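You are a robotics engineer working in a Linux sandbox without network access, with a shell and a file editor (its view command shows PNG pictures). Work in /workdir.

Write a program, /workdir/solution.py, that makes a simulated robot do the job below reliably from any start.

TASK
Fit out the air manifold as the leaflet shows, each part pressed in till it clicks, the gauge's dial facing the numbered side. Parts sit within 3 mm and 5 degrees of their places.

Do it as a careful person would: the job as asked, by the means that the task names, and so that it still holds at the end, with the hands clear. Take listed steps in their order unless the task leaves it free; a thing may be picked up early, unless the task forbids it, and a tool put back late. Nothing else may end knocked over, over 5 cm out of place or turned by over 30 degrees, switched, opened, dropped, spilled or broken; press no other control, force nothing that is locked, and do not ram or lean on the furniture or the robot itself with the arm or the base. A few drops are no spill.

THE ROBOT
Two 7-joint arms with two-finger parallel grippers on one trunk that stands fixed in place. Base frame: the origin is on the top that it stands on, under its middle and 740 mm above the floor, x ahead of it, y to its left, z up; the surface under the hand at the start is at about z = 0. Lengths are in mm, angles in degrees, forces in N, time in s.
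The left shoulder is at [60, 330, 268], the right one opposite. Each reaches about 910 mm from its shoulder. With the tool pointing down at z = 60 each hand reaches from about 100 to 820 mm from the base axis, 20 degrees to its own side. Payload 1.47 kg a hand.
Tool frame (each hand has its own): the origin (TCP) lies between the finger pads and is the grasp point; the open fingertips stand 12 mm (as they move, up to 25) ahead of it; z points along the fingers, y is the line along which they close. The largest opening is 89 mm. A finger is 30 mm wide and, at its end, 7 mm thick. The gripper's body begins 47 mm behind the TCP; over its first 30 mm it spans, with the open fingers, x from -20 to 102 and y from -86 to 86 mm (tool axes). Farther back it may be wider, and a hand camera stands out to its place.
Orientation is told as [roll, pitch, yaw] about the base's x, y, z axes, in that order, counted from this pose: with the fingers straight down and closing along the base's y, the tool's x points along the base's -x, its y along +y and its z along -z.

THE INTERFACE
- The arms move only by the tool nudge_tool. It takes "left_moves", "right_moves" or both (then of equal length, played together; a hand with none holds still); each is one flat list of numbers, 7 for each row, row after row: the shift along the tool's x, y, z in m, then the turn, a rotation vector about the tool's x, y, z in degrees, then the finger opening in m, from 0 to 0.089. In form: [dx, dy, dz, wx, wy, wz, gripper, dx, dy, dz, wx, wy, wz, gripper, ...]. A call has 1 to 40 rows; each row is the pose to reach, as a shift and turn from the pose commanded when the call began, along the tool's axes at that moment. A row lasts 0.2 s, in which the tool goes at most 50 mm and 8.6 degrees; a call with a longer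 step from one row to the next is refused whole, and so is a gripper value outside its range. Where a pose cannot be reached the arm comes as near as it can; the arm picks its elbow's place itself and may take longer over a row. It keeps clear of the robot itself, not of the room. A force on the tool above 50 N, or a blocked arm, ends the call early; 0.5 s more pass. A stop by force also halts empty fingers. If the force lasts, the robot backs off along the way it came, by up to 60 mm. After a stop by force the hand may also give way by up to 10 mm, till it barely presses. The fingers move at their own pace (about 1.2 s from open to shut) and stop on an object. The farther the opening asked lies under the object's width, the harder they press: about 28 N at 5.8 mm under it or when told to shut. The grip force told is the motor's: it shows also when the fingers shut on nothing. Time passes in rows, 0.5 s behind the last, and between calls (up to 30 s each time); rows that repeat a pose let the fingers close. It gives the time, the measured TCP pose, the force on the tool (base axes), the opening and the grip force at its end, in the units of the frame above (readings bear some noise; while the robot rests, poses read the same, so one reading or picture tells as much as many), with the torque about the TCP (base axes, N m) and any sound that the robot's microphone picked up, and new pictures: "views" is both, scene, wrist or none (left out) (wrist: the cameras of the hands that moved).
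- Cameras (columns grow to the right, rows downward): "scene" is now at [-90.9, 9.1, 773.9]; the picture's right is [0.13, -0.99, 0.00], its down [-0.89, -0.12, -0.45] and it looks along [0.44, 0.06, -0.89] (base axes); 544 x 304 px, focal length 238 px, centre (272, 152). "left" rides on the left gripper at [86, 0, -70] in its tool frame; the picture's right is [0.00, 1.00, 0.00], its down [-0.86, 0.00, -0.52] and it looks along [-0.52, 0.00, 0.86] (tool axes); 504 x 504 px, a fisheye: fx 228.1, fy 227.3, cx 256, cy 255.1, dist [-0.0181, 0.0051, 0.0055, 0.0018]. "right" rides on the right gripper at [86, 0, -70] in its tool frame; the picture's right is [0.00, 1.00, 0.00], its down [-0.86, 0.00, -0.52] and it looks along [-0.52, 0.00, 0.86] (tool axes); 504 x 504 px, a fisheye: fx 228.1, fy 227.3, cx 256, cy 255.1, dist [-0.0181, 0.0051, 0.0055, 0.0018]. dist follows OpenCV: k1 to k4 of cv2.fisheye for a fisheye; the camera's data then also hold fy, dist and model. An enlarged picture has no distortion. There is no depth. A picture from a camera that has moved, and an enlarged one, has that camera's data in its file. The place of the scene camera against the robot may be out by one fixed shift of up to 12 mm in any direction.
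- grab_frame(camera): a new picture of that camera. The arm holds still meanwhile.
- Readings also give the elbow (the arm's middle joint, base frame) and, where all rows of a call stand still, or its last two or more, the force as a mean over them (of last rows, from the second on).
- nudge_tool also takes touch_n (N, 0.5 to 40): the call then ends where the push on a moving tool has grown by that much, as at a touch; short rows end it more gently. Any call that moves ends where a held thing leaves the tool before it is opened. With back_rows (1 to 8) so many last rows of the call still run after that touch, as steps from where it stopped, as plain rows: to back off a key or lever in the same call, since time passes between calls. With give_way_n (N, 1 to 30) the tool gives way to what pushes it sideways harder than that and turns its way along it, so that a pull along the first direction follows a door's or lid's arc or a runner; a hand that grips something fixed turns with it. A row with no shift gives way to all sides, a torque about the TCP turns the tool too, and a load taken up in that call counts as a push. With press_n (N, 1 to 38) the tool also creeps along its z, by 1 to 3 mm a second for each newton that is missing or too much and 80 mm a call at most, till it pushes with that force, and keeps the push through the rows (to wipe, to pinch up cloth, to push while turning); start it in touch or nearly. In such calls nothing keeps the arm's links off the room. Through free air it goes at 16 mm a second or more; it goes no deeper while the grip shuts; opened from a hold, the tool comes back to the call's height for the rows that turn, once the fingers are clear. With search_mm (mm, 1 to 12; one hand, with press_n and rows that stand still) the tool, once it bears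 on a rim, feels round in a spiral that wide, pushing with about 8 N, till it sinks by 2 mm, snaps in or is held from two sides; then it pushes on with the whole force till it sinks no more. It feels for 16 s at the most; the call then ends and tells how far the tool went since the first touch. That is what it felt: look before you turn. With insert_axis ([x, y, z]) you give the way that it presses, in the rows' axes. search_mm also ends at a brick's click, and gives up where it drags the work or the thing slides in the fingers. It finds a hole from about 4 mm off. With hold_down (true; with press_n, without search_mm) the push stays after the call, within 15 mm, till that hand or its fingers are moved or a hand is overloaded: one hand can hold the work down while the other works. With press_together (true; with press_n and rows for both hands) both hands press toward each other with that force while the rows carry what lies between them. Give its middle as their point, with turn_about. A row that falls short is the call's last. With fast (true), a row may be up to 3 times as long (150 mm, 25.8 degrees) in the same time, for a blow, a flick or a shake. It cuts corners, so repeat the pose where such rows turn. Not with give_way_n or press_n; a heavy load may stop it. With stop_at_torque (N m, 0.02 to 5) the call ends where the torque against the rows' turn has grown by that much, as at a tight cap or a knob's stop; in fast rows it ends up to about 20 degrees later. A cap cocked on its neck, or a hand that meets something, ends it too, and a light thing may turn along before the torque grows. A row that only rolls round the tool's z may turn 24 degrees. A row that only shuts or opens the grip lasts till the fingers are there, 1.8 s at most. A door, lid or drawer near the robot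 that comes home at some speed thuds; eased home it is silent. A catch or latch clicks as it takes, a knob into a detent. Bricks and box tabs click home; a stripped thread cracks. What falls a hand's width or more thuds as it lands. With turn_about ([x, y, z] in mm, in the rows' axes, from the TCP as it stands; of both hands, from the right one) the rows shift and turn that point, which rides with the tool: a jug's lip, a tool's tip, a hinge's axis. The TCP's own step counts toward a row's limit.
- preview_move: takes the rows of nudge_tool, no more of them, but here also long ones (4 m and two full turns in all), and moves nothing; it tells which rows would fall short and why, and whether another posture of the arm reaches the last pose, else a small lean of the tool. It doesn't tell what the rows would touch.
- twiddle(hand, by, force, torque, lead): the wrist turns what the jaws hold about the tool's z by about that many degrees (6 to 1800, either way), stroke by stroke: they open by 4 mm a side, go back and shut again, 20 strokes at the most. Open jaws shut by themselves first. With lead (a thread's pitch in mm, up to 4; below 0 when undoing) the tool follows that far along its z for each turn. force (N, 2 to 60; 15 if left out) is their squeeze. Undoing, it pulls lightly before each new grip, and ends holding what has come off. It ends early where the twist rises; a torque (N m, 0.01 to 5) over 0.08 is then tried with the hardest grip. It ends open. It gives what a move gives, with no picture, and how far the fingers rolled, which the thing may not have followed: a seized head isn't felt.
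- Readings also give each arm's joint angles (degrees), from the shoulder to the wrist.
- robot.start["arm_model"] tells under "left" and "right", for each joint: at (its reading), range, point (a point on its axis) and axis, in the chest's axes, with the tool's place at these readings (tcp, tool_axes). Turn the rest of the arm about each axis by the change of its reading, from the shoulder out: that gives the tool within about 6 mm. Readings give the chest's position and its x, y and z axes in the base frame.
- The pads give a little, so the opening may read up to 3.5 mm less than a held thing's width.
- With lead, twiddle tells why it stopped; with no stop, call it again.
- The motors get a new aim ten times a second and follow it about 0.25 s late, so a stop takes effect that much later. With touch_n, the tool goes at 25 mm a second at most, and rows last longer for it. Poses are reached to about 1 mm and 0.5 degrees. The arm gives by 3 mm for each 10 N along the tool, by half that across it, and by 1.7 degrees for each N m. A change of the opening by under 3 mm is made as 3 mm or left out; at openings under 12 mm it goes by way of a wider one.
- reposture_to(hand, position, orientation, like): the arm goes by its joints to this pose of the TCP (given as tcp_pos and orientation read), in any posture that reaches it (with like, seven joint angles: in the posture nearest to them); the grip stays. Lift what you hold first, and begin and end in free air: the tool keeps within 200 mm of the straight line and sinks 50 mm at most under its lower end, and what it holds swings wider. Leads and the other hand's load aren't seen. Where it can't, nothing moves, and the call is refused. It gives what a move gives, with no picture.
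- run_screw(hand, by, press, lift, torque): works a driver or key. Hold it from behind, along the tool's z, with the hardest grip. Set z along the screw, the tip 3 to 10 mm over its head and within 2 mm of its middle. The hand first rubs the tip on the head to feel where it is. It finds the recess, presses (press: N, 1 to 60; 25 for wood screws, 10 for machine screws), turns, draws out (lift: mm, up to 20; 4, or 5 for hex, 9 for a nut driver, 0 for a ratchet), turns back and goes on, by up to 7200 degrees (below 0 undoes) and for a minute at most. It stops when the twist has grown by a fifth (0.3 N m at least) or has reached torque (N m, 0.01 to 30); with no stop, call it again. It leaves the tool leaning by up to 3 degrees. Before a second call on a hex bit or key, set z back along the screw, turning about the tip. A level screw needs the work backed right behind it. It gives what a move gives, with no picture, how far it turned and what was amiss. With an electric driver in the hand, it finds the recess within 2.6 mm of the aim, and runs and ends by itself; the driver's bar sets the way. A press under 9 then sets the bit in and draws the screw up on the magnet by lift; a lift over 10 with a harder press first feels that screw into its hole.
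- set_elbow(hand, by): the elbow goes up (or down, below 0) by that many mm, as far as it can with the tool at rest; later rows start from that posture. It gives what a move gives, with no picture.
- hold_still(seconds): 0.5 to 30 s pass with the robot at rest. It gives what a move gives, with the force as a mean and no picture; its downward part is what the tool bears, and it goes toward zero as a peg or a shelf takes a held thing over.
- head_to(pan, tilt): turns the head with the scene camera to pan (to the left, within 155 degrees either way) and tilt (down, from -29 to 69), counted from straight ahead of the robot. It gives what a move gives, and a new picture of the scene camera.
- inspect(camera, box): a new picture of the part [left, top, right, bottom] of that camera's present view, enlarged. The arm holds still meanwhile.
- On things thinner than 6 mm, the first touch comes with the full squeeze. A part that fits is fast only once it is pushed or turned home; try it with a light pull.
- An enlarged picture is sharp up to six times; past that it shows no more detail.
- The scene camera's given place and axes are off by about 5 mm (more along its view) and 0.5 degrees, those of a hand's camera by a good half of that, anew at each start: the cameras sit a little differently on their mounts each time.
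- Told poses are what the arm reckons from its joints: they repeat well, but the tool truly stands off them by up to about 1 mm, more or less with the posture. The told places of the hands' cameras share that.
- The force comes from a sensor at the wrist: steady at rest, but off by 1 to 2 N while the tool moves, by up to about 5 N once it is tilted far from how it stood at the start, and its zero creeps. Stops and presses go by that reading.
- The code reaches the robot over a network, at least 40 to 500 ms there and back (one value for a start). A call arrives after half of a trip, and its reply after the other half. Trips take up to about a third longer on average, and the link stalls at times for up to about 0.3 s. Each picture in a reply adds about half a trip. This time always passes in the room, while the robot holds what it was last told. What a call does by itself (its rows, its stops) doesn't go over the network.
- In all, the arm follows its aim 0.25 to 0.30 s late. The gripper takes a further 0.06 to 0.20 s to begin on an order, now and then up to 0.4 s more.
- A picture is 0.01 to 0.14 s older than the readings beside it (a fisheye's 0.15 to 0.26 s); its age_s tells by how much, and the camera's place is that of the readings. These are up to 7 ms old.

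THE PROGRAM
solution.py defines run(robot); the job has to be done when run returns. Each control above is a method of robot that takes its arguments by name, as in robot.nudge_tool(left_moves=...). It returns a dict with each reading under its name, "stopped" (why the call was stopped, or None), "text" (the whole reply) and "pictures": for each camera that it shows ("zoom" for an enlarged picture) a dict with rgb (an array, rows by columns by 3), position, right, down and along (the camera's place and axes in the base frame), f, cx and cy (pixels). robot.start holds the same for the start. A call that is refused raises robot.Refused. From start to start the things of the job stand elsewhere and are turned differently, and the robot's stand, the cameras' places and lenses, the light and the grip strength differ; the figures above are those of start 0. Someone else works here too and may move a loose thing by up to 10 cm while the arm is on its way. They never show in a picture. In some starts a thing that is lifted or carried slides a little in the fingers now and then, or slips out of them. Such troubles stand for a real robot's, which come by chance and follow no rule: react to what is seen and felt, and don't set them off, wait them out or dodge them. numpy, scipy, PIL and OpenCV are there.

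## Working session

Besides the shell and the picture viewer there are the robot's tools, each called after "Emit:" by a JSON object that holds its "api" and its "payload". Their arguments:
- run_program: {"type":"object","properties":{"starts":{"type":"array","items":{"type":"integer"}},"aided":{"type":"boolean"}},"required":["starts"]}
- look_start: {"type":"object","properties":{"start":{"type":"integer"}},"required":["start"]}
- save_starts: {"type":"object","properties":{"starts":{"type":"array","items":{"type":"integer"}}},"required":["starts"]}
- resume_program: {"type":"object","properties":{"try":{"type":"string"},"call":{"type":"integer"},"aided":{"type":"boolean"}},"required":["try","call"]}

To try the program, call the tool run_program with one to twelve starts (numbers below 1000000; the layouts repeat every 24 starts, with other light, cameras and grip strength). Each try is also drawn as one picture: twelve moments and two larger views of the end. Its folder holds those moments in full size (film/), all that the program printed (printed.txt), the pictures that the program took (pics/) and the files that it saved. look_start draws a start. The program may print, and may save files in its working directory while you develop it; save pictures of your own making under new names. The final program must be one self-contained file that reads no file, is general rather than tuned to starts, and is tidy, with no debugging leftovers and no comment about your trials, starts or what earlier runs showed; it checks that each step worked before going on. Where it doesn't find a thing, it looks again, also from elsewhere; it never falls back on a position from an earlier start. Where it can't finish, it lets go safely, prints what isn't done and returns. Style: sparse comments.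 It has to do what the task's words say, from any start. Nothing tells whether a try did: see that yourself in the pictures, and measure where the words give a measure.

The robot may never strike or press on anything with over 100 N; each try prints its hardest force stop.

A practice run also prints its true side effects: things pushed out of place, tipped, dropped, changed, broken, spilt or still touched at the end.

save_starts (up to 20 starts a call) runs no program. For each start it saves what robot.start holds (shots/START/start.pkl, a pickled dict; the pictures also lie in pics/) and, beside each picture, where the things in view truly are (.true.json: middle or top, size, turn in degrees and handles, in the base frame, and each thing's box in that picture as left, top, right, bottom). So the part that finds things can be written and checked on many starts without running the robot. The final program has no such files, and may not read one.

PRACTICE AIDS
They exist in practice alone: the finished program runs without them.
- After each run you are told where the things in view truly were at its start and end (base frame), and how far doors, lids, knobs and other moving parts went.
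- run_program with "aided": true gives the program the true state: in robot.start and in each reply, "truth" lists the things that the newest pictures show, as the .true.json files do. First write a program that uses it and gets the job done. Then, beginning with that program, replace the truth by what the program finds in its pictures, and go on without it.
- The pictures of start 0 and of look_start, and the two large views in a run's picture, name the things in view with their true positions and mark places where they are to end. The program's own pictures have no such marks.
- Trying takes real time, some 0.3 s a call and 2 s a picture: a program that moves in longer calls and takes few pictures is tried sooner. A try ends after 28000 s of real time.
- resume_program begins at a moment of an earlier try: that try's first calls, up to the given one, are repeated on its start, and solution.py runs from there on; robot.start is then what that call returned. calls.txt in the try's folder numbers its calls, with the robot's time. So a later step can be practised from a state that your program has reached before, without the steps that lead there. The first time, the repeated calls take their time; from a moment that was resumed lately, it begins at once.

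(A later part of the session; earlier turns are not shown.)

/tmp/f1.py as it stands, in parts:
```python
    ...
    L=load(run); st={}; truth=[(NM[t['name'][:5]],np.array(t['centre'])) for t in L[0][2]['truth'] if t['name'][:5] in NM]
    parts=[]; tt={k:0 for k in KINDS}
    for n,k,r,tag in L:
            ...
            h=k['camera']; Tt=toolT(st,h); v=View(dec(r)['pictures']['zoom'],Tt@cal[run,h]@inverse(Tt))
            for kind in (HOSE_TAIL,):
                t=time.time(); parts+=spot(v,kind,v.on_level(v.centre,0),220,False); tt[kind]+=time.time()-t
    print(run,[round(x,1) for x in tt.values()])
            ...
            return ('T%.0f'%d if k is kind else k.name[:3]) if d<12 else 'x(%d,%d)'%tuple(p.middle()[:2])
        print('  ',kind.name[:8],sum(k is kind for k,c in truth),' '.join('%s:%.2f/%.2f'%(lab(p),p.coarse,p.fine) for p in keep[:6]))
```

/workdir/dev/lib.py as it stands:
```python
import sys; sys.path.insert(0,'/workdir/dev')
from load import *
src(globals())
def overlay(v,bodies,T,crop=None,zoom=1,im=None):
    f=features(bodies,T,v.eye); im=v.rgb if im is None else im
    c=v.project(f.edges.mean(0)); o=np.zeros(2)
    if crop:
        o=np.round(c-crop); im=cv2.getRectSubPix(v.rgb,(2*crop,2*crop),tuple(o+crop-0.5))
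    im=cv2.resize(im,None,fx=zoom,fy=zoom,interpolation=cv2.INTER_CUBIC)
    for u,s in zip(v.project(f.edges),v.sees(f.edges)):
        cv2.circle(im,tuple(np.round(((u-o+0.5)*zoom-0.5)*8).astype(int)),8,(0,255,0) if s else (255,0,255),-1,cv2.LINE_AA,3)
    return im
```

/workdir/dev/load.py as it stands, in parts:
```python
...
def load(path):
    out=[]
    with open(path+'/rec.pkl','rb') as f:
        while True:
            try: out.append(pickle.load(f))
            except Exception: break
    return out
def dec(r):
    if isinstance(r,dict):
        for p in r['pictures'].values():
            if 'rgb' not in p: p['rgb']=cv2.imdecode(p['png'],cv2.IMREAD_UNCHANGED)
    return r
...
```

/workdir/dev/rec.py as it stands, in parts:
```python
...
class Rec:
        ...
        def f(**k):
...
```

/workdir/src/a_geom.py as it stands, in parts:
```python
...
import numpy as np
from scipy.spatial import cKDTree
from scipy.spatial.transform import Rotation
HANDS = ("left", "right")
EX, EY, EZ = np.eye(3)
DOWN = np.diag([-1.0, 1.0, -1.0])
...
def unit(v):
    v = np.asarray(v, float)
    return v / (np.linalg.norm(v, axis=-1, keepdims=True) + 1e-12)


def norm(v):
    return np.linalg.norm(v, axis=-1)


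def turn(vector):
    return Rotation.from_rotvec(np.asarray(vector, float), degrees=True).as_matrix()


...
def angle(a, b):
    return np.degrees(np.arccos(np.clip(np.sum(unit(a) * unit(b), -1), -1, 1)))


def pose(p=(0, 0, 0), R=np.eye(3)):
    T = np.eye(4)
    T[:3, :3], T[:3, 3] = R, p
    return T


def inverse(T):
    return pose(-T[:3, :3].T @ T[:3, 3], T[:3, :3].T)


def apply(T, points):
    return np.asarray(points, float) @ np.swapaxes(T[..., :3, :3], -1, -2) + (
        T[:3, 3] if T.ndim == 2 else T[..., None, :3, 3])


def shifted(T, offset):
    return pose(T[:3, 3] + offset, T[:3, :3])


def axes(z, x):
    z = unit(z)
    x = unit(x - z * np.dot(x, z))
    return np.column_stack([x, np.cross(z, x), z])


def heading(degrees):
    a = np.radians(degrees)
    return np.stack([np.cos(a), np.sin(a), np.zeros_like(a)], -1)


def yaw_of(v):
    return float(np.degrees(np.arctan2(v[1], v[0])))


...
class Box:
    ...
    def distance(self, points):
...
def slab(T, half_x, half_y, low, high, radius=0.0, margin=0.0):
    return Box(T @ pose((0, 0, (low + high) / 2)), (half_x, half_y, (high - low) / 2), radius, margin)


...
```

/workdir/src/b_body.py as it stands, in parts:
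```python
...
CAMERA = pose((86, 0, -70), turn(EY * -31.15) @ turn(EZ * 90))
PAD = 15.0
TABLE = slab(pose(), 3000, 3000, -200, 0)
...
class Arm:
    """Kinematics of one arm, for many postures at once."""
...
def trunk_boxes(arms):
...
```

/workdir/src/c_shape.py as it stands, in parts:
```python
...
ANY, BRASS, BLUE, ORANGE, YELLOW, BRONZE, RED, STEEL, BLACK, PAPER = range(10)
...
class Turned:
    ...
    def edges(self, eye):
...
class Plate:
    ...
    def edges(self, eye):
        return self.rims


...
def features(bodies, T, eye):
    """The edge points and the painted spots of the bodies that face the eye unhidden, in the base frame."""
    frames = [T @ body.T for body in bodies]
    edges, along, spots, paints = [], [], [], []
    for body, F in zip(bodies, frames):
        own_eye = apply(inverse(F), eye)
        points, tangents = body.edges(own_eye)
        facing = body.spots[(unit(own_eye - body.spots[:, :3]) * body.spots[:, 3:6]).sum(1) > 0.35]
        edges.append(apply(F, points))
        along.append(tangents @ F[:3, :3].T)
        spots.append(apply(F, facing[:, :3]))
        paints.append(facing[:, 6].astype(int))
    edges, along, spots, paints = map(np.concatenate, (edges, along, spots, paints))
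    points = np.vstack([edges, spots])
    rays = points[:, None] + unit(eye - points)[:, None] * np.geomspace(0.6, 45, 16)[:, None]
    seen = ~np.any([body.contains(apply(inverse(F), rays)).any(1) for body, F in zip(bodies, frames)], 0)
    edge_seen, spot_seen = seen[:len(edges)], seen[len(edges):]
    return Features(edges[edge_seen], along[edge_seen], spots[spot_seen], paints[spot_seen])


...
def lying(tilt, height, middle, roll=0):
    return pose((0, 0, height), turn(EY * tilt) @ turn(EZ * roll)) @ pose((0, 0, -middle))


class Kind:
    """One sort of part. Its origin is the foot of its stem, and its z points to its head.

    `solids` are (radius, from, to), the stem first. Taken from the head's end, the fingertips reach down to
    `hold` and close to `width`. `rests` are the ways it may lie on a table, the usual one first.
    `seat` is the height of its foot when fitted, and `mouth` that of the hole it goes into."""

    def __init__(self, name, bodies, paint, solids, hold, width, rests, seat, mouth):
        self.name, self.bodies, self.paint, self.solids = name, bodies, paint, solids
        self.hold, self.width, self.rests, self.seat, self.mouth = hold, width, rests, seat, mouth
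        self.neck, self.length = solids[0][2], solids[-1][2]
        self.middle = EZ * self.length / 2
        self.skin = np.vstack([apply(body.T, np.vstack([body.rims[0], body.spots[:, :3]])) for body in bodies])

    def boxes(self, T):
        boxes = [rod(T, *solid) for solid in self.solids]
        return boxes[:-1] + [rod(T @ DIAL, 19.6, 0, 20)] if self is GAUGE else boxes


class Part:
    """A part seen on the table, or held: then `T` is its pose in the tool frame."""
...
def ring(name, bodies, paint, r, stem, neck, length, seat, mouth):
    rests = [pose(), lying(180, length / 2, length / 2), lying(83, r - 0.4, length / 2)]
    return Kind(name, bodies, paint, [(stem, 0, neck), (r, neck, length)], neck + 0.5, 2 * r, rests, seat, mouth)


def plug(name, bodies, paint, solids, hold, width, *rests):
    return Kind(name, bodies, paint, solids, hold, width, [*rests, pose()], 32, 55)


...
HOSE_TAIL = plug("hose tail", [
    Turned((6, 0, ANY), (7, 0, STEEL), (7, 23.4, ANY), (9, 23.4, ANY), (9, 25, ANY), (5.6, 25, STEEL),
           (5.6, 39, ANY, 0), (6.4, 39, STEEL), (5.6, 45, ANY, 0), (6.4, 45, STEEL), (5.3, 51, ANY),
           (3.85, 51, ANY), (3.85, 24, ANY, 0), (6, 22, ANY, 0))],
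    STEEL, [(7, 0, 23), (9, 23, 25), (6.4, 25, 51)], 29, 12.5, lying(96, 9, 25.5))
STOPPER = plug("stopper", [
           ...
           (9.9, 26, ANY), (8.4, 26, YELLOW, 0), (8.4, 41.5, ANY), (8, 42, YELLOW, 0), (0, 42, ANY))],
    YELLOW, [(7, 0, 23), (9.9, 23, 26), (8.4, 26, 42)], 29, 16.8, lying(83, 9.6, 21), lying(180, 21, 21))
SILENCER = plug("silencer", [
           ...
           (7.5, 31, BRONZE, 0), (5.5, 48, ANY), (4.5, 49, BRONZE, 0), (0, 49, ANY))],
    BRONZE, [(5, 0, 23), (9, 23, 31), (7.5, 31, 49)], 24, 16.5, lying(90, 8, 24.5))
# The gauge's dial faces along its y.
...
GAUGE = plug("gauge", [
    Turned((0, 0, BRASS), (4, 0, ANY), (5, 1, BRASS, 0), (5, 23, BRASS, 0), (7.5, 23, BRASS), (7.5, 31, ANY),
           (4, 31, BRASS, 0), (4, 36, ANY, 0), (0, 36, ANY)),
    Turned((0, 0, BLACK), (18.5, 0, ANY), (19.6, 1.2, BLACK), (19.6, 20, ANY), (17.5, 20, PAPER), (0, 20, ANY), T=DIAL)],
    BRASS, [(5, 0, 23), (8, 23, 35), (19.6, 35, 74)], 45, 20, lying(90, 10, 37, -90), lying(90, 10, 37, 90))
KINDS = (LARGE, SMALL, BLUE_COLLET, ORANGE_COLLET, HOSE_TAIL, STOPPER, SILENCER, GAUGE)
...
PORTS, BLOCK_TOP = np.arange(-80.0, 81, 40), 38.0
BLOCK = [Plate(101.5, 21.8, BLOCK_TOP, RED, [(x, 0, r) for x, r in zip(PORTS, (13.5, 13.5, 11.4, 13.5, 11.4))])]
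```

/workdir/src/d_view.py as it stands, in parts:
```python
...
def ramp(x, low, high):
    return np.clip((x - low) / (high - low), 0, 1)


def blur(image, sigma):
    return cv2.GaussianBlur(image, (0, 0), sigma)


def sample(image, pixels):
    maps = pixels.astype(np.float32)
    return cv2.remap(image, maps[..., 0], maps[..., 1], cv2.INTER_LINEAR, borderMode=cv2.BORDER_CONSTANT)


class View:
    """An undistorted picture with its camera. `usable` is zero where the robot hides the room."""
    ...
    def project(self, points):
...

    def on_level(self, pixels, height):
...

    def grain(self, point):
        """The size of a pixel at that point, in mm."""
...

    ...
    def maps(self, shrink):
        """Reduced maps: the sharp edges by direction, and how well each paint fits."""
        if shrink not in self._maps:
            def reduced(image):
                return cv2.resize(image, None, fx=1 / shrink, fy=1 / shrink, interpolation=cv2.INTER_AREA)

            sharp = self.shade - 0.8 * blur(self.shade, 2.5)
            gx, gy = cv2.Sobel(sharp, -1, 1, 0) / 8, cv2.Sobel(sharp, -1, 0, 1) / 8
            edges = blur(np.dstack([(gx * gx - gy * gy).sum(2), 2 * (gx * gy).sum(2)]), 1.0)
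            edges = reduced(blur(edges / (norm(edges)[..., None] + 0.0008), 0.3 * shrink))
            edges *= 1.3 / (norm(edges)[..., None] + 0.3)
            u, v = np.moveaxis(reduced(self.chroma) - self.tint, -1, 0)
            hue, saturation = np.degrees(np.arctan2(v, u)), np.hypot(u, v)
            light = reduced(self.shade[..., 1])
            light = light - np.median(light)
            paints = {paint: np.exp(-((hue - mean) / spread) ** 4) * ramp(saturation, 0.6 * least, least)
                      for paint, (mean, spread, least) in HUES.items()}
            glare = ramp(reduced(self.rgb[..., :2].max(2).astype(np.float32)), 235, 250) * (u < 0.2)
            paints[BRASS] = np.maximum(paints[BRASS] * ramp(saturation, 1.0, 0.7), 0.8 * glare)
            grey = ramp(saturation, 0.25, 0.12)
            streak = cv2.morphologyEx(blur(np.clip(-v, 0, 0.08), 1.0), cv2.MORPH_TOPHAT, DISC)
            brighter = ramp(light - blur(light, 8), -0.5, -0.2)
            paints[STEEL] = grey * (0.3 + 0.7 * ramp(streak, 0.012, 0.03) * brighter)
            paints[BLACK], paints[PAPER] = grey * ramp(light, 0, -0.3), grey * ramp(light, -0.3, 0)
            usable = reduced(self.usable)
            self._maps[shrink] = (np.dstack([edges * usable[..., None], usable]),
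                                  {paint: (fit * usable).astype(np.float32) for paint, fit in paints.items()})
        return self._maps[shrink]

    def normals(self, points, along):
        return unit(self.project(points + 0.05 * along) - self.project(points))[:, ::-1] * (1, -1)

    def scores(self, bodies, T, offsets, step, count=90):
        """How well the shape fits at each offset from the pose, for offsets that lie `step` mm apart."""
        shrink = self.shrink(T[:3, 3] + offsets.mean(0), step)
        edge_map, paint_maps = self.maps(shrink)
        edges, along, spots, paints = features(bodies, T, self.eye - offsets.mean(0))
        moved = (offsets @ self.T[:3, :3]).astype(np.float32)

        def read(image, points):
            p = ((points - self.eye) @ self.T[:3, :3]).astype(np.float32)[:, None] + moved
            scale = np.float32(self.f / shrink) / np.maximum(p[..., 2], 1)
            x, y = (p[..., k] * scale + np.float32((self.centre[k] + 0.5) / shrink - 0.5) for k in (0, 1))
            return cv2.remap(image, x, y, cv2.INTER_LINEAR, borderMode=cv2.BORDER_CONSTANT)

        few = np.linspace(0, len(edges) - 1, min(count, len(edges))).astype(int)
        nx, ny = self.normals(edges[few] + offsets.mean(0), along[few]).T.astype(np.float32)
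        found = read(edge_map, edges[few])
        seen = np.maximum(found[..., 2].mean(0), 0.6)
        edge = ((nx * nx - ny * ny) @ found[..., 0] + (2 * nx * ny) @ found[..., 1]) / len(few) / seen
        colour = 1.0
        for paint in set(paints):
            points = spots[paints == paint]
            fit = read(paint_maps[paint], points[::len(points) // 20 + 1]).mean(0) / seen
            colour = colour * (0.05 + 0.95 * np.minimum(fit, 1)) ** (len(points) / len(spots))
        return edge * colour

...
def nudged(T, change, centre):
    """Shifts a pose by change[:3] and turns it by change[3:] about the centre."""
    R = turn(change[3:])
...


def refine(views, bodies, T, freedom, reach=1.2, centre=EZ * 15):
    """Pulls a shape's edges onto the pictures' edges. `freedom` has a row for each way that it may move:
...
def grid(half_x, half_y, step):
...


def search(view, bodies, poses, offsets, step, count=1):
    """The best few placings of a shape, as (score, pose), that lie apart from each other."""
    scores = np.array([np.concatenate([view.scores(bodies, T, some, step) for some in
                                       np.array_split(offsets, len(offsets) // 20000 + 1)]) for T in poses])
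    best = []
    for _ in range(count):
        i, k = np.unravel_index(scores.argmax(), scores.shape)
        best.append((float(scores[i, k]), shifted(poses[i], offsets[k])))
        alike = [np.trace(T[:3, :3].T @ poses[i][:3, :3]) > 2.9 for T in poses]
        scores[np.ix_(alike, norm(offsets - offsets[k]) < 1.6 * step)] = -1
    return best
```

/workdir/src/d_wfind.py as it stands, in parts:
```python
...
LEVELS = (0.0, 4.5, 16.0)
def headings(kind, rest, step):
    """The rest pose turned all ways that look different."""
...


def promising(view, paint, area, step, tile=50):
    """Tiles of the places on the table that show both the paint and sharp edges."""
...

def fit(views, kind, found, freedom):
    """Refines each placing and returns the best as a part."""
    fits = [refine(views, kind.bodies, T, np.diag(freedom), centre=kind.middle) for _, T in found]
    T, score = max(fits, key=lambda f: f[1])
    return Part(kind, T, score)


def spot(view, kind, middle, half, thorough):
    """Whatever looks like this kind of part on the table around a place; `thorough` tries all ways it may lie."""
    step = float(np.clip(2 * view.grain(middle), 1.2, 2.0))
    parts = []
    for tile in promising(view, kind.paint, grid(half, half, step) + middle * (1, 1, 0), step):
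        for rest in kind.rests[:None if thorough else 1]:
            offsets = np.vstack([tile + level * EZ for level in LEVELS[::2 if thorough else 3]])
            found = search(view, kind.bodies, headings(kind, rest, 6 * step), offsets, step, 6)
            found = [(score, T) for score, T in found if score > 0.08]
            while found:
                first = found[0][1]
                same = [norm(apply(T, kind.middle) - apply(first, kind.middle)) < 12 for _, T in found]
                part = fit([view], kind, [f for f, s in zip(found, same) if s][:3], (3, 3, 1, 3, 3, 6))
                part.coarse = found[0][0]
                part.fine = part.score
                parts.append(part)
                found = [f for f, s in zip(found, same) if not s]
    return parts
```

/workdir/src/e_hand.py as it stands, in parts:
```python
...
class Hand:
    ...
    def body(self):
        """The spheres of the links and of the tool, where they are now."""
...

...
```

View /tmp/a.png

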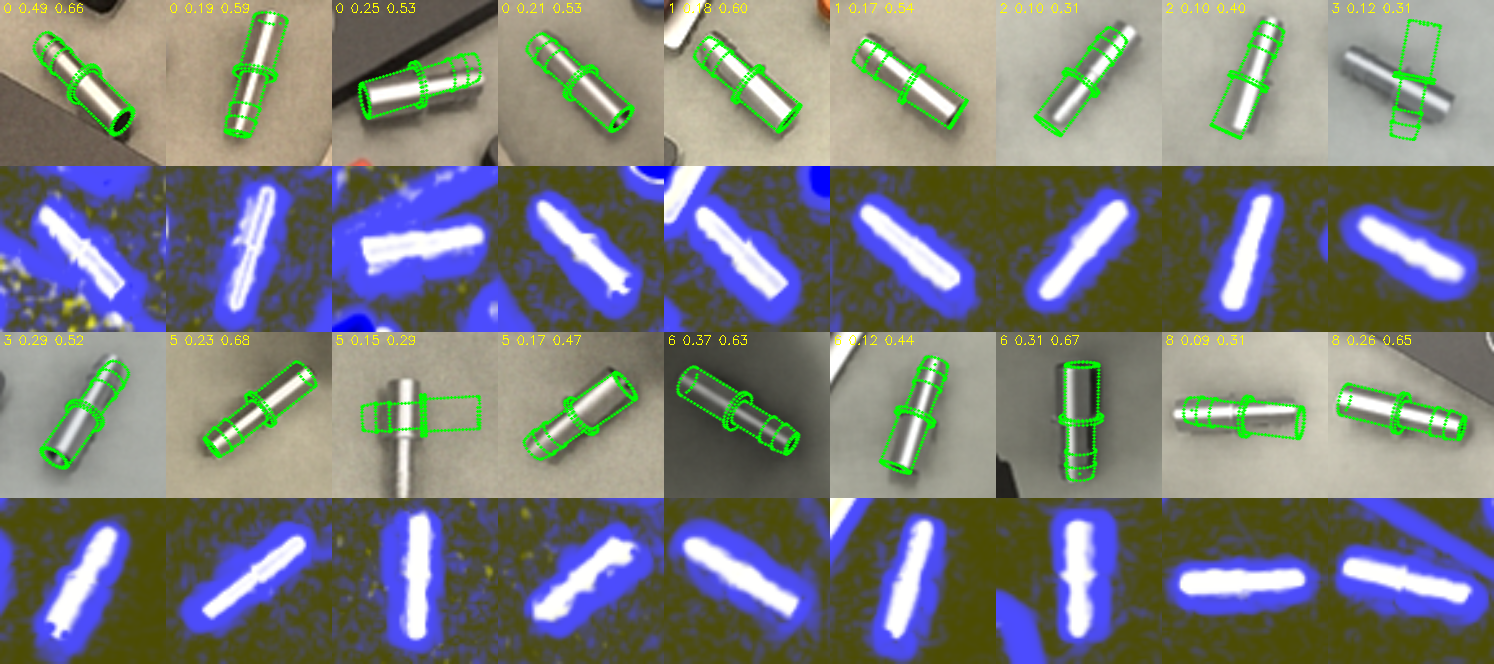

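```bash
cd /workdir && python3 - <<'E'
s=open('src/d_view.py').read()
s=s.replace("grey * (0.3 + 0.7 * ramp(streak","grey * (0.1 + 0.9 * ramp(streak")
s=s.replace('''        colour = 1.0
        for paint in set(paints):''','''        around = heading(np.arange(0, 360, 20)) @ self.T[:3, :3].T
        beyond = edges[(edges @ around.T).argmax(0)] + 5 * around
        colour = 1.0
        for paint in set(paints):''')
s=s.replace('''            colour = colour * (0.05 + 0.95 * np.minimum(fit, 1)) ** (len(points) / len(spots))
        return edge * colour''','''            if paint not in (BLACK, PAPER):
                fit = fit * (1 - read(paint_maps[paint], beyond).mean(0))
            colour = colour * (0.05 + 0.95 * np.minimum(fit, 1)) ** (len(points) / len(spots))
        return (0.7 * edge + 0.3) * colour''')
s=s.replace("(unit(own_eye - body.spots[:, :3]) * body.spots[:, 3:6]).sum(1) > 0.35","x")
open('src/d_view.py','w').write(s)
s=open('src/d_wfind.py').read()
a=s.index('def spot(')
s=s[:a]+'''def spot(view, kind, area, step, thorough):
    """Whatever looks like this kind of part within an area of the table; `thorough` tries all ways it may lie."""
    parts = []
    for tile in promising(view, kind.paint, area, step):
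        for rest in kind.rests[:None if thorough else 1]:
            offsets = np.vstack([tile + level * EZ for level in LEVELS[::2 if thorough else 3]])
            found = search(view, kind.bodies, headings(kind, rest, 6 * step), offsets, step, 6)
            found = [(score, T) for score, T in found if score > 0.2]
            while found:
                score, first = found[0]
                middle = apply(first, kind.middle)
                same = [norm(apply(T, kind.middle) - middle) < 12 for _, T in found]
                tries = [T for (_, T), s in zip(found, same) if s][:3]
                if kind is HOSE_TAIL:
                    tries += [nudged(T, np.r_[0, 0, 0, 0, 0, 180], middle) for T in tries]
                part = fit([view], kind, tries, (3, 3, 1, 3, 3, 6))
                part.coarse, part.fine = score, part.score
                parts.append(part)
                found = [f for f, s in zip(found, same) if not s]
    return parts
'''
s=s.replace("def fit(views, kind, found, freedom)","def fit(views, kind, poses, freedom)").replace("for _, T in found]\n    T, score","for T in poses]\n    T, score")
open('src/d_wfind.py','w').write(s)
s=open('/tmp/f1.py').read()
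s=s.replace("for kind in (HOSE_TAIL,):","for kind in KINDS:").replace("spot(v,kind,v.on_level(v.centre,0),220,False)","spot(v,kind,area,2,False)")
s=s.replace("            for kind in KINDS:\n                t=","            area=grid(220,220,2)+v.on_level(v.centre,0); area=area[np.min([b.distance(area+5*EZ) for b in BX],0)>3]\n            for kind in KINDS:\n                t=")
s=s.replace("    parts=[];","    S=L[0][2]; b=[t for t in S['truth'] if 'block' in t['name']][0]; BX=trunk_boxes({h:Arm(S['arm_model'][h],pose(S['chest position'])) for h in HANDS})+[slab(pose((*b['centre'][:2],0),turn(EZ*b['yaw'])),105,36,0,38)]\n    parts=[];")
s=s.replace("keep[:6]","keep[:sum(k is kind for k,c in truth)+2]")
open('/tmp/f1.py','w').write(s)
E
(python3 /tmp/f1.py runs/014_start0 runs/015_start1 runs/015_start2 runs/015_start8 > /tmp/o1 & python3 /tmp/f1.py runs/015_start5 runs/015_start3 runs/015_start6 > /tmp/o2; wait; cat /tmp/o1 /tmp/o2 | grep -v "blue\|orange")
```

```text
runs/014_start0 [3.0, 2.4, 0.6, 0.4, 8.2, 0.5, 0.5, 13.5]
   large ca 3 T1:0.93/0.78 T1:0.74/0.68 T2:0.69/0.64 sma:0.79/0.56 sma:0.62/0.58
   small ca 2 T0:0.87/0.80 T0:0.77/0.80 lar:0.90/0.61 lar:0.64/0.61
   hose tai 2 T2:0.42/0.64 T1:0.35/0.56 x(365,-78):0.30/0.42 x(226,-186):0.32/0.40
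   stopper 1 T2:0.52/0.81 x(409,-128):0.32/0.45
   silencer 1 T1:0.51/0.79
   gauge 1 T1:0.75/0.77 x(469,537):0.43/0.44 x(483,545):0.43/0.43
runs/015_start1 [3.5, 2.7, 0.5, 0.4, 3.6, 0.8, 0.5, 13.2]
   large ca 3 T0:0.88/0.75 T1:0.80/0.82 T2:0.68/0.81 sma:0.67/0.53 sma:0.67/0.51
   small ca 2 T0:0.85/0.72 T1:0.78/0.73 lar:0.90/0.62 lar:0.86/0.61
   hose tai 2 T5:0.37/0.55 T3:0.32/0.58 x(238,213):0.29/0.44 x(193,643):0.24/0.46
   stopper 1 T4:0.58/0.76 x(290,-129):0.30/0.52
   silencer 1 x(366,344):0.30/0.52 x(368,360):0.29/0.52 T7:0.25/0.52
   gauge 1 T1:0.79/0.78 x(479,641):0.43/0.43 sil:0.39/0.43
runs/015_start2 [3.4, 2.5, 0.6, 0.4, 2.5, 0.3, 0.6, 13.1]
   large ca 3 T3:0.94/0.70 T4:0.76/0.81 T3:0.74/0.68 sma:0.80/0.56 sma:0.58/0.49
   small ca 2 T1:0.89/0.78 lar:0.87/0.60 lar:0.81/0.62 T1:0.71/0.65
   hose tai 2 T2:0.35/0.59 x(193,602):0.32/0.47 T4:0.27/0.39 x(277,499):0.24/0.42
   stopper 1 T1:0.42/0.71
   silencer 1 T1:0.55/0.66
   gauge 1 x(473,588):0.38/0.43 x(277,521):0.31/0.39 T12:0.36/0.33
runs/015_start8 [3.4, 2.5, 0.8, 0.3, 2.2, 0.6, 0.3, 11.6]
   large ca 3 T1:0.90/0.73 T2:0.70/0.76 T1:0.72/0.67 sma:0.72/0.51 sma:0.60/0.49
   small ca 2 T1:0.86/0.70 T2:0.74/0.76 lar:0.86/0.62 lar:0.62/0.63
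   hose tai 2 T1:0.38/0.65 T6:0.29/0.44 x(363,-69):0.29/0.43 x(288,458):0.29/0.41
   stopper 1 T1:0.73/0.76 x(404,123):0.32/0.34 x(427,138):0.24/0.32
   silencer 1 T2:0.54/0.82
   gauge 1 T1:0.85/0.77 x(468,537):0.43/0.43 x(203,543):0.39/0.45
runs/015_start5 [2.7, 1.9, 0.9, 0.5, 8.8, 0.4, 0.4, 11.9]
   large ca 3 T2:0.89/0.70 T2:0.73/0.77 T2:0.71/0.75 sma:0.80/0.52 sma:0.60/0.58
   small ca 2 T2:0.86/0.71 T1:0.80/0.71 lar:0.76/0.59 lar:0.67/0.60
   hose tai 2 T1:0.34/0.69 T6:0.29/0.57 x(204,10):0.27/0.58 x(189,551):0.29/0.48
   stopper 1 T1:0.51/0.76
   silencer 1 T3:0.44/0.66
   gauge 1 T0:0.69/0.71 x(480,546):0.41/0.45 x(467,534):0.40/0.44
runs/015_start3 [2.6, 2.0, 0.6, 0.4, 2.2, 0.5, 0.7, 8.9]
   large ca 3 T0:0.88/0.71 T2:0.74/0.78 T1:0.76/0.73 sma:0.76/0.57 sma:0.66/0.54
   small ca 2 T2:0.86/0.74 T2:0.78/0.69 lar:0.87/0.61 lar:0.77/0.58
   hose tai 2 T2:0.42/0.54 x(225,-69):0.34/0.50 T2:0.24/0.53 x(485,496):0.38/0.30
   stopper 1 T1:0.69/0.79 x(120,-26):0.23/0.39
   silencer 1 T4:0.43/0.54
   gauge 1 T0:0.78/0.68 x(227,341):0.44/0.34 x(463,471):0.38/0.33
runs/015_start6 [2.9, 2.1, 0.4, 0.4, 2.7, 0.6, 0.4, 9.5]
   large ca 3 T1:0.90/0.74 T1:0.64/0.82 T2:0.67/0.77 sma:0.78/0.55 x(221,678):0.55/0.53
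   small ca 2 T1:0.92/0.75 lar:0.85/0.67 T1:0.68/0.78 lar:0.64/0.61
   hose tai 2 T1:0.42/0.64 T2:0.40/0.62 x(276,654):0.23/0.50 x(194,752):0.29/0.39
   stopper 1 T1:0.72/0.72 x(270,158):0.25/0.48
   silencer 1 T1:0.31/0.72
   gauge 1 T1:0.79/0.71 x(476,735):0.39/0.45 x(359,745):0.31/0.45
```

```bash
cd /workdir && python3 - <<'E'
s=open('src/c_shape.py').read()
s=s.replace("`rests` are the ways it may lie on a table, the usual one first.","`rests` are the ways it lies about, `upsets` those after a fall.")
s=s.replace("hold, width, rests, seat, mouth):\n        self.name","hold, width, rests, upsets, seat, mouth):\n        self.name")
s=s.replace("self.hold, self.width, self.rests, self.seat, self.mouth = hold, width, rests, seat, mouth","self.hold, self.width, self.seat, self.mouth = hold, width, seat, mouth\n        self.rests, self.upsets = rests, upsets")
s=s.replace('''    rests = [pose(), lying(180, length / 2, length / 2), lying(83, r - 0.4, length / 2)]
    return Kind(name, bodies, paint, [(stem, 0, neck), (r, neck, length)], neck + 0.5, 2 * r, rests, seat, mouth)''','''    solids = [(stem, 0, neck), (r, neck, length)]
    upsets = [lying(180, length / 2, length / 2), lying(83, r - 0.4, length / 2)]
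    return Kind(name, bodies, paint, solids, neck + 0.5, 2 * r, [pose()], upsets, seat, mouth)''')
s=s.replace('''def plug(name, bodies, paint, solids, hold, width, *rests):
    return Kind(name, bodies, paint, solids, hold, width, [*rests, pose()], 32, 55)''','''def plug(name, bodies, paint, solids, hold, width, rests, upsets=()):
    return Kind(name, bodies, paint, solids, hold, width, [*rests, pose((0, 0, 4.5))], list(upsets), 32, 55)''')
s=s.replace("12.5, lying(96, 9, 25.5))","12.5, [lying(96, 9, 25.5)])").replace("16.8, lying(83, 9.6, 21), lying(180, 21, 21))","16.8, [lying(83, 9.6, 21)], [lying(180, 21, 21)])")
s=s.replace("16.5, lying(90, 8, 24.5))","16.5, [lying(90, 8, 24.5)])").replace("20, lying(90, 10, 37, -90), lying(90, 10, 37, 90))","20, [lying(90, 10, 37, -90), lying(90, 10, 37, 90)])")
open('src/c_shape.py','w').write(s)
s=open('src/a_geom.py').read()
s=s.replace("from scipy.spatial import cKDTree","from scipy.optimize import least_squares\nfrom scipy.spatial import cKDTree")
open('src/a_geom.py','w').write(s)
s=open('src/b_body.py').read()
s=s.replace("PAD = 15.0","SIGHT = turn(EY * -15) @ EZ  # from the camera, the middle of what the fingers leave free\nPAD = 15.0")
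open('src/b_body.py','w').write(s)
s=open('src/d_view.py').read()
s=s.replace('''    def normals(self''','''    def sharp_edges(self):
        """The pixels on edges that are too sharp to be shadows."""
        fine = blur(self.shade, 0.8)
        slope = np.sqrt((cv2.Sobel(fine, -1, 1, 0) ** 2 + cv2.Sobel(fine, -1, 0, 1) ** 2).mean(2)) / 8
        crest = slope - blur(slope, 4) > max(0.008, 2.2 * np.median(slope))
        count, labels, stats, _ = cv2.connectedComponentsWithStats((crest & (self.usable > 0)).astype("u1"))
        return (stats[:, cv2.CC_STAT_AREA] > 12)[labels] & (labels > 0)

    def normals(self''')
open('src/d_view.py','w').write(s)
E
cat > src/d_wfind.py <<'E'


# ---------------------------------------------------------------- finding things

BOARD = 16.0  # the height of the kit boards


def headings(kind, rest, step):
    """The rest pose turned all ways that look different."""
    alike = abs(rest[2, 2]) > 0.99 and kind is not GAUGE
    return [pose(R=turn(EZ * yaw)) @ rest for yaw in ([0] if alike else np.arange(0, 360, step))]


def promising(view, paint, area, step, tile=50):
    """Tiles of the places on the table that show both the paint and sharp edges."""
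    shrink = view.shrink(area.mean(0), step)
    edges, paints = view.maps(shrink)
    pixels = (view.project(area + 10 * EZ)[:, None] + 0.5) / shrink - 0.5
    colour, busy = (np.concatenate([sample(blur(image, 4), some)[:, 0] for some in np.array_split(pixels, 8)])
                    for image in (paints[paint], norm(edges[..., :2])))
    area = area[(colour > (0.45 if paint == STEEL else 0.12)) & (busy > 0.2)]
    if paint != STEEL and len(area):
        area = area[:]
    tiles = np.round(area[:, :2] / tile) @ (1, 1000)
    return [area[tiles == t] for t in np.unique(tiles) if (tiles == t).sum() * step ** 2 > 30]


def fit(views, kind, poses, freedom):
    """Refines each pose and returns the best as a part."""
    fits = [refine(views, kind.bodies, T, np.diag(freedom), centre=kind.middle) for T in poses]
    return Part(kind, *max(fits, key=lambda f: f[1]))


def spot(view, kind, area, step, thorough=False):
    """Whatever looks like this kind of part within an area of the table; `thorough` tries all ways it may lie."""
    parts = []
    for tile in promising(view, kind.paint, area, step):
        for rest in kind.rests + kind.upsets * thorough:
            mark = kind.skin[np.abs(kind.skin[:, 2] - (12 if kind is GAUGE else 0.7 * kind.length)) < 5].mean(0)
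            poses = [shifted(T, -apply(T, mark) * (1, 1, 0)) for T in headings(kind, rest, 6 * step)]
            high = apply(rest, mark)[2]
            levels = [0.0] + [BOARD] * (thorough and high < 20)
            offsets = np.vstack([view.on_level(view.project(tile + 10 * EZ), high + z) - high * EZ for z in levels])
            found = [(score, T) for score, T in search(view, kind.bodies, poses, offsets, step, 6) if score > 0.2]
            while found:
                score, first = found[0]
                middle = apply(first, kind.middle)
                same = [norm(apply(T, kind.middle) - middle) < 12 for _, T in found]
                tries = [T for (_, T), s in zip(found, same) if s][:3]
                if kind is HOSE_TAIL:
                    tries += [nudged(T, np.r_[0, 0, 0, 0, 0, 180], middle) for T in tries]
                part = fit([view], kind, tries, (3, 3, 1, 3, 3, 6))
                part.coarse, part.fine = score, part.score
                part.score *= np.sqrt(score)
                parts.append(part)
                found = [f for f, s in zip(found, same) if not s]
    return parts


def distinct(parts):
    """Of the parts that were seen at the same place, only the best fitting."""
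    kept = []
    for part in sorted(parts, key=lambda p: -p.score):
        if all(min(box.distance(part.middle()) for box in k.kind.boxes(k.T)) > 2 for k in kept):
            kept.append(part)
    return kept


def flat(T):
    return pose(T[:3, 3] * (1, 1, 0), turn(EZ * yaw_of(T[:3, 0])))


def block_places(view):
    """Rough poses of the block in a distant view, the likeliest first."""
    area = grid(240, 640, 5) + (330, 0, 0)
    found = []
    for tile in promising(view, RED, area, 5, 200):
        offsets = view.on_level(view.project(tile + 10 * EZ), BLOCK_TOP) - BLOCK_TOP * EZ
        found += search(view, BLOCK, [pose(R=turn(EZ * yaw)) for yaw in range(0, 180, 4)], offsets, 5)
    return sorted(found, key=lambda f: -f[0])


def fit_block(view, near, half, bodies=BLOCK):
    """The block's pose and score in a close view, searched around a rough pose."""
    poses = [near @ pose(R=turn(EZ * yaw)) for yaw in np.arange(-(half // 5), half // 5 + 1) * 1.5]
    T = search(view, bodies, poses, grid(half, half, 2), 2)[0][1]
    fits = [refine([view], bodies, T @ pose(R=turn(EZ * flip)), np.diag([3, 3, 4, 0.5, 0.5, 2]), 3, EZ * BLOCK_TOP)
            for flip in (0, 180)]
    return max(fits, key=lambda f: f[1])


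def calibrate(sightings):
    """How each camera truly sits on its gripper, and where the block is, from (hand, tool pose, view, block pose)."""
    marks = np.array([(x, y, BLOCK_TOP) for x in (-80, 0, 80) for y in (-15, 15)], float)
    names = sorted({name for name, *_ in sightings})
    first = flat(sightings[0][3])

    def unpack(x):
        corrections = {name: nudged(np.eye(4), c, CAMERA[:3, 3]) for name, c in zip(names, x[3:].reshape(-1, 6))}
        return corrections, nudged(first, np.r_[x[:2], 0, 0, 0, x[2]], first[:3, 3])

    def misses(x):
        corrections, block = unpack(x)
        apart = [(view.project(apply(tool @ inverse(corrections[name]) @ inverse(tool) @ block, marks))
                  - view.project(apply(seen, marks))).ravel() * view.grain(block[:3, 3]) / 0.3
                 for name, tool, view, seen in sightings]
        return np.concatenate(apart + [(x[3:].reshape(-1, 6) / (3, 3, 3, 0.4, 0.4, 0.4)).ravel()])

    result = least_squares(misses, np.zeros(3 + 6 * len(names)), loss="soft_l1", f_scale=3)
    return *unpack(result.x), 0.3 * np.sqrt(np.mean(result.fun ** 2))


def stereo(a, b, size=560, f=230.0):
    """The points in space that two views, a short way apart, agree on."""
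    along = unit(b.eye - a.eye)
    facing = axes(a.T[:3, 2] - along * (a.T[:3, 2] @ along), along)
    rays = np.dstack([*(np.mgrid[:size, :size][::-1] - size / 2) / f, np.ones((size, size))]) @ facing.T
    images, usable = [], []
    for view in (a, b):
        pixels = view.project(view.eye + 100 * rays)
        grey = sample(view.shade.mean(2), pixels)
        images.append(np.clip((blur(grey, 0.8) - blur(grey, 4)) * 400, -128, 127))
        usable.append(cv2.erode(sample(view.usable, pixels), np.ones((15, 15))) > 0.9)
    matcher = cv2.StereoSGBM_create(20, 64, 7, 200, 800, 1, 0, 25, 30, 1)
    shift = matcher.compute(*(np.pad(image + 128, ((0, 0), (84, 0))).astype("u1") for image in images))[:, 84:] / 16
    columns = np.clip(np.arange(size) - shift, 0, size - 1).round().astype(int)
    own, twin = images[0], np.take_along_axis(images[1], columns, 1)
    good = (shift > 20) & usable[0] & np.take_along_axis(usable[1], columns, 1)
    good &= blur(np.abs(cv2.Sobel(own, -1, 1, 0)), 1.5) > 64
    good &= blur(own * twin, 3) > 0.85 * np.sqrt(blur(own * own, 3) * blur(twin * twin, 3))
    return a.eye + rays[good] * (f * norm(b.eye - a.eye) / shift[good])[:, None]


def standing_cards(points):
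    """A box for each broad, tall thing among the points, reaching down to the table and back behind its face."""
    points = points[(points[:, 2] > 55) & (points[:, 0] > 380) & (np.abs(points[:, :2]) < 1200).all(1)]
    cells = tuple((points[:, :2] // 10 + 120).astype(int).T)
    count = np.zeros((241, 241), np.float32)
    np.add.at(count, cells, 1)
    labels = cv2.connectedComponents(cv2.dilate((count > 5).astype("u1"), np.ones((3, 3))))[1]
    boxes = []
    for label in range(1, labels.max() + 1):
        own = face = points[labels[cells] == label]
        if (count[labels == label] > 5).sum() < 30:
            continue
        for _ in range(5):
            middle, normal = face.mean(0), np.linalg.eigh(np.cov(face.T))[1][:, 0]
            off = np.abs((own - middle) @ normal)
            face = own[off < max(3 * np.median(off), 5)]
        normal = normal * np.sign(normal[2] - normal[0])
        T = pose(middle, axes(normal, np.cross(EZ, normal)))
        left, right = np.percentile(apply(inverse(T), face)[:, 0], (0.2, 99.8))
        foot = -middle[2] / max(T[2, 1], 0.3)
        boxes.append(slab(T @ pose(((left + right) / 2, foot + 140, 0)), (right - left) / 2 + 4, 165, -150, 3))
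    return boxes
E
cat > /tmp/r1.py <<'E'
exec(open('/workdir/dev/lib.py').read())
import time
def toolT(r,h): return pose(r[h+'_tcp_pos'],Rotation.from_euler('xyz',r[h+'_orientation'],degrees=True).as_matrix()@DOWN)
out=[];arms=None
for i in map(int,sys.argv[1:]):
    L=load(f'runs/016_start{i}'); st={}; V=[]; S=L[0][2]; b=[t for t in S['truth'] if 'block' in t['name']][0]; sight=[]; q=[]
    arms=arms or {h:Arm(S['arm_model'][h],pose(S['chest position'])) for h in HANDS}
    for n,k,r,tag in L:
        if isinstance(r,dict): st.update(r)
        if n=='grab_frame':
            t=time.time(); F=block_places(View(dec(r)['pictures']['scene'])); near=F[0][1]
            print(i,'scene %.1fs'%(time.time()-t),[('%.2f'%s,T[:2,3].round()) for s,T in F[:3]],near[:2,3]-b['centre'][:2],(yaw_of(near[:3,0])-b['yaw']+90)%180-90)
        if n=='inspect' and tag=='calib':
            v=View(dec(r)['pictures']['zoom']); T,s=fit_block(v,near,30 if not sight else 12); near=flat(T); sight.append((k['camera'],toolT(st,k['camera']),v,T)); q.append(s)
        if n=='inspect' and tag=='relief':
            if not V:
                C,B,rms=calibrate(sight); print('   cal',np.array(q),'rms %.2f'%rms,B[:2,3]-3.3*B[:2,0]-b['centre'][:2],'%.1f'%(yaw_of(B[:3,0])-b['yaw']))
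            h=k['camera']; Tt=toolT(st,h); v=View(dec(r)['pictures']['zoom'],Tt@C[h]@inverse(Tt))
            v.usable[300:]=0; V.append(v)
    P=np.vstack([stereo(a,b) for a,b in zip(V[::2],V[1::2])]); BX=standing_cards(P)
    for x in BX:
        c=x.T[:3,3]+x.T[:3,2]*x.half[2]; c=c-x.T[:3,1]*c[2]/x.T[2,1]; print('   card foot',c[:2].round(),'w %.0f lean %.1f yaw %.1f'%(2*x.half[0],angle(x.T[:3,1],EZ),yaw_of(x.T[:3,0])))
E
(python3 /tmp/r1.py 0 1 2 3 4 5 > /tmp/o1 2>&1 & python3 /tmp/r1.py 6 7 8 9 10 11 > /tmp/o2 2>&1; wait; cat /tmp/o1 /tmp/o2 | sed 's/array//g')
```

```text
0 scene 0.5s [('0.79', ([310.,  82.])), ('0.36', ([310., 116.])), ('0.24', ([281.,  82.]))] [-15.11   3.92] -2.0
   cal [0.59 0.61 0.69 0.74 0.8  0.86] rms 0.43 [0.87 0.33] -0.3
   card foot [ 454. -509.] w 382 lean 29.8 yaw -90.7
   card foot [480.  47.] w 421 lean 29.9 yaw -87.2
1 scene 0.5s [('0.56', ([334., 188.])), ('0.18', ([344., 304.])), ('0.17', ([334.,  96.]))] [8.95 9.89] 2.0
   cal [0.66 0.62 0.72 0.72 0.8  0.8 ] rms 0.42 [ 0.48 -0.46] 0.1
   card foot [ 454. -410.] w 381 lean 29.3 yaw -90.3
   card foot [470. 154.] w 420 lean 30.5 yaw -88.7
2 scene 0.4s [('0.77', ([315., 144.])), ('0.22', ([315.,  67.])), ('0.22', ([281., 140.]))] [-20.3  -0.5] 0.0
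   cal [0.59 0.58 0.72 0.65 0.75 0.8 ] rms 0.46 [-0.75  1.06] -0.6
   card foot [ 455. -465.] w 391 lean 30.2 yaw -89.9
   card foot [476.  59.] w 432 lean 30.3 yaw -82.8
3 scene 0.4s [('0.79', ([329.,  67.])), ('0.42', ([334., 101.])), ('0.14', ([281.,  58.]))] [-10.85   8.42] 0.0
   cal [0.62 0.61 0.74 0.67 0.78 0.82] rms 0.22 [ 0.09 -1.23] -0.3
   card foot [ 459. -515.] w 391 lean 29.5 yaw -89.8
   card foot [496.  67.] w 428 lean 29.9 yaw -90.9
4 scene 0.5s [('0.75', ([315.,  72.])), ('0.38', ([320., 111.])), ('0.23', ([281.,  67.]))] [-6.3  6.3] 0.0
   cal [0.84 0.69 0.61 0.7  0.81 0.85] rms 0.94 [0.09 0.6 ] 0.1
   card foot [ 455. -510.] w 382 lean 29.4 yaw -90.3
   card foot [486.  43.] w 432 lean 29.4 yaw -97.6
5 scene 0.4s [('0.62', ([377.,  58.])), ('0.29', ([373., 101.])), ('0.09', ([536., -43.]))] [ -6.67 -20.17] -3.0
   cal [0.61 0.59 0.72 0.72 0.81 0.84] rms 0.28 [-0.15  1.98] -0.2
   card foot [ 455. -512.] w 389 lean 30.3 yaw -89.7
   card foot [467.  37.] w 434 lean 31.3 yaw -90.7
6 scene 0.5s [('0.68', ([320., 289.])), ('0.59', ([315., 284.])), ('0.23', ([281., 279.]))] [-2.5   0.02] 0.0
   cal [0.66 0.66 0.8  0.64 0.74 0.75] rms 0.61 [0.   1.37] -0.2
   card foot [ 452. -313.] w 387 lean 31.6 yaw -89.8
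   card foot [475. 360.] w 417 lean 31.1 yaw -94.7
7 scene 0.5s [('0.71', ([295.,  58.])), ('0.38', ([300., 101.])), ('0.35', ([281.,  58.]))] [-15.56 -15.18] 0.0
   cal [0.65 0.64 0.79 0.7  0.8  0.85] rms 0.38 [-0.02 -0.34] 0.1
   card foot [ 451. -511.] w 383 lean 31.1 yaw -90.0
   card foot [480.  69.] w 430 lean 30.5 yaw -92.7
8 scene 0.5s [('0.71', ([315.,  82.])), ('0.39', ([315., 120.])), ('0.27', ([281.,  72.]))] [-1.31  0.86] -1.0
   cal [0.58 0.58 0.74 0.69 0.79 0.85] rms 0.24 [0.53 0.2 ] -0.0
   card foot [ 451. -509.] w 381 lean 30.6 yaw -90.2
   card foot [467. 100.] w 423 lean 30.1 yaw -90.2
9 scene 0.5s [('0.76', ([300.,  82.])), ('0.38', ([295., 116.])), ('0.33', ([281.,  77.]))] [-14.75   7.84] 0.0
   cal [0.74 0.69 0.79 0.69 0.78 0.82] rms 0.58 [0.77 1.31] -0.2
   card foot [ 456. -511.] w 388 lean 28.7 yaw -90.0
   card foot [501. 103.] w 429 lean 29.1 yaw -91.0
10 scene 0.4s [('0.77', ([305.,  63.])), ('0.38', ([310., 101.])), ('0.28', ([281.,  67.]))] [ -4.94 -16.35] 0.0
   cal [0.62 0.62 0.73 0.69 0.78 0.82] rms 0.24 [-1.05  0.93] -0.4
   card foot [ 456. -517.] w 394 lean 30.8 yaw -89.7
   card foot [467.  70.] w 430 lean 30.8 yaw -92.3
11 scene 0.5s [('0.63', ([305., 381.])), ('0.30', ([281., 371.])), ('0.18', ([295., 270.]))] [-14.94  -3.44] 0.0
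   cal [0.61 0.76 0.79 0.71 0.83 0.75] rms 0.32 [0.8 2. ] -0.3
   card foot [ 455. -214.] w 386 lean 32.1 yaw -89.9
   card foot [490. 417.] w 418 lean 30.9 yaw -86.9
```

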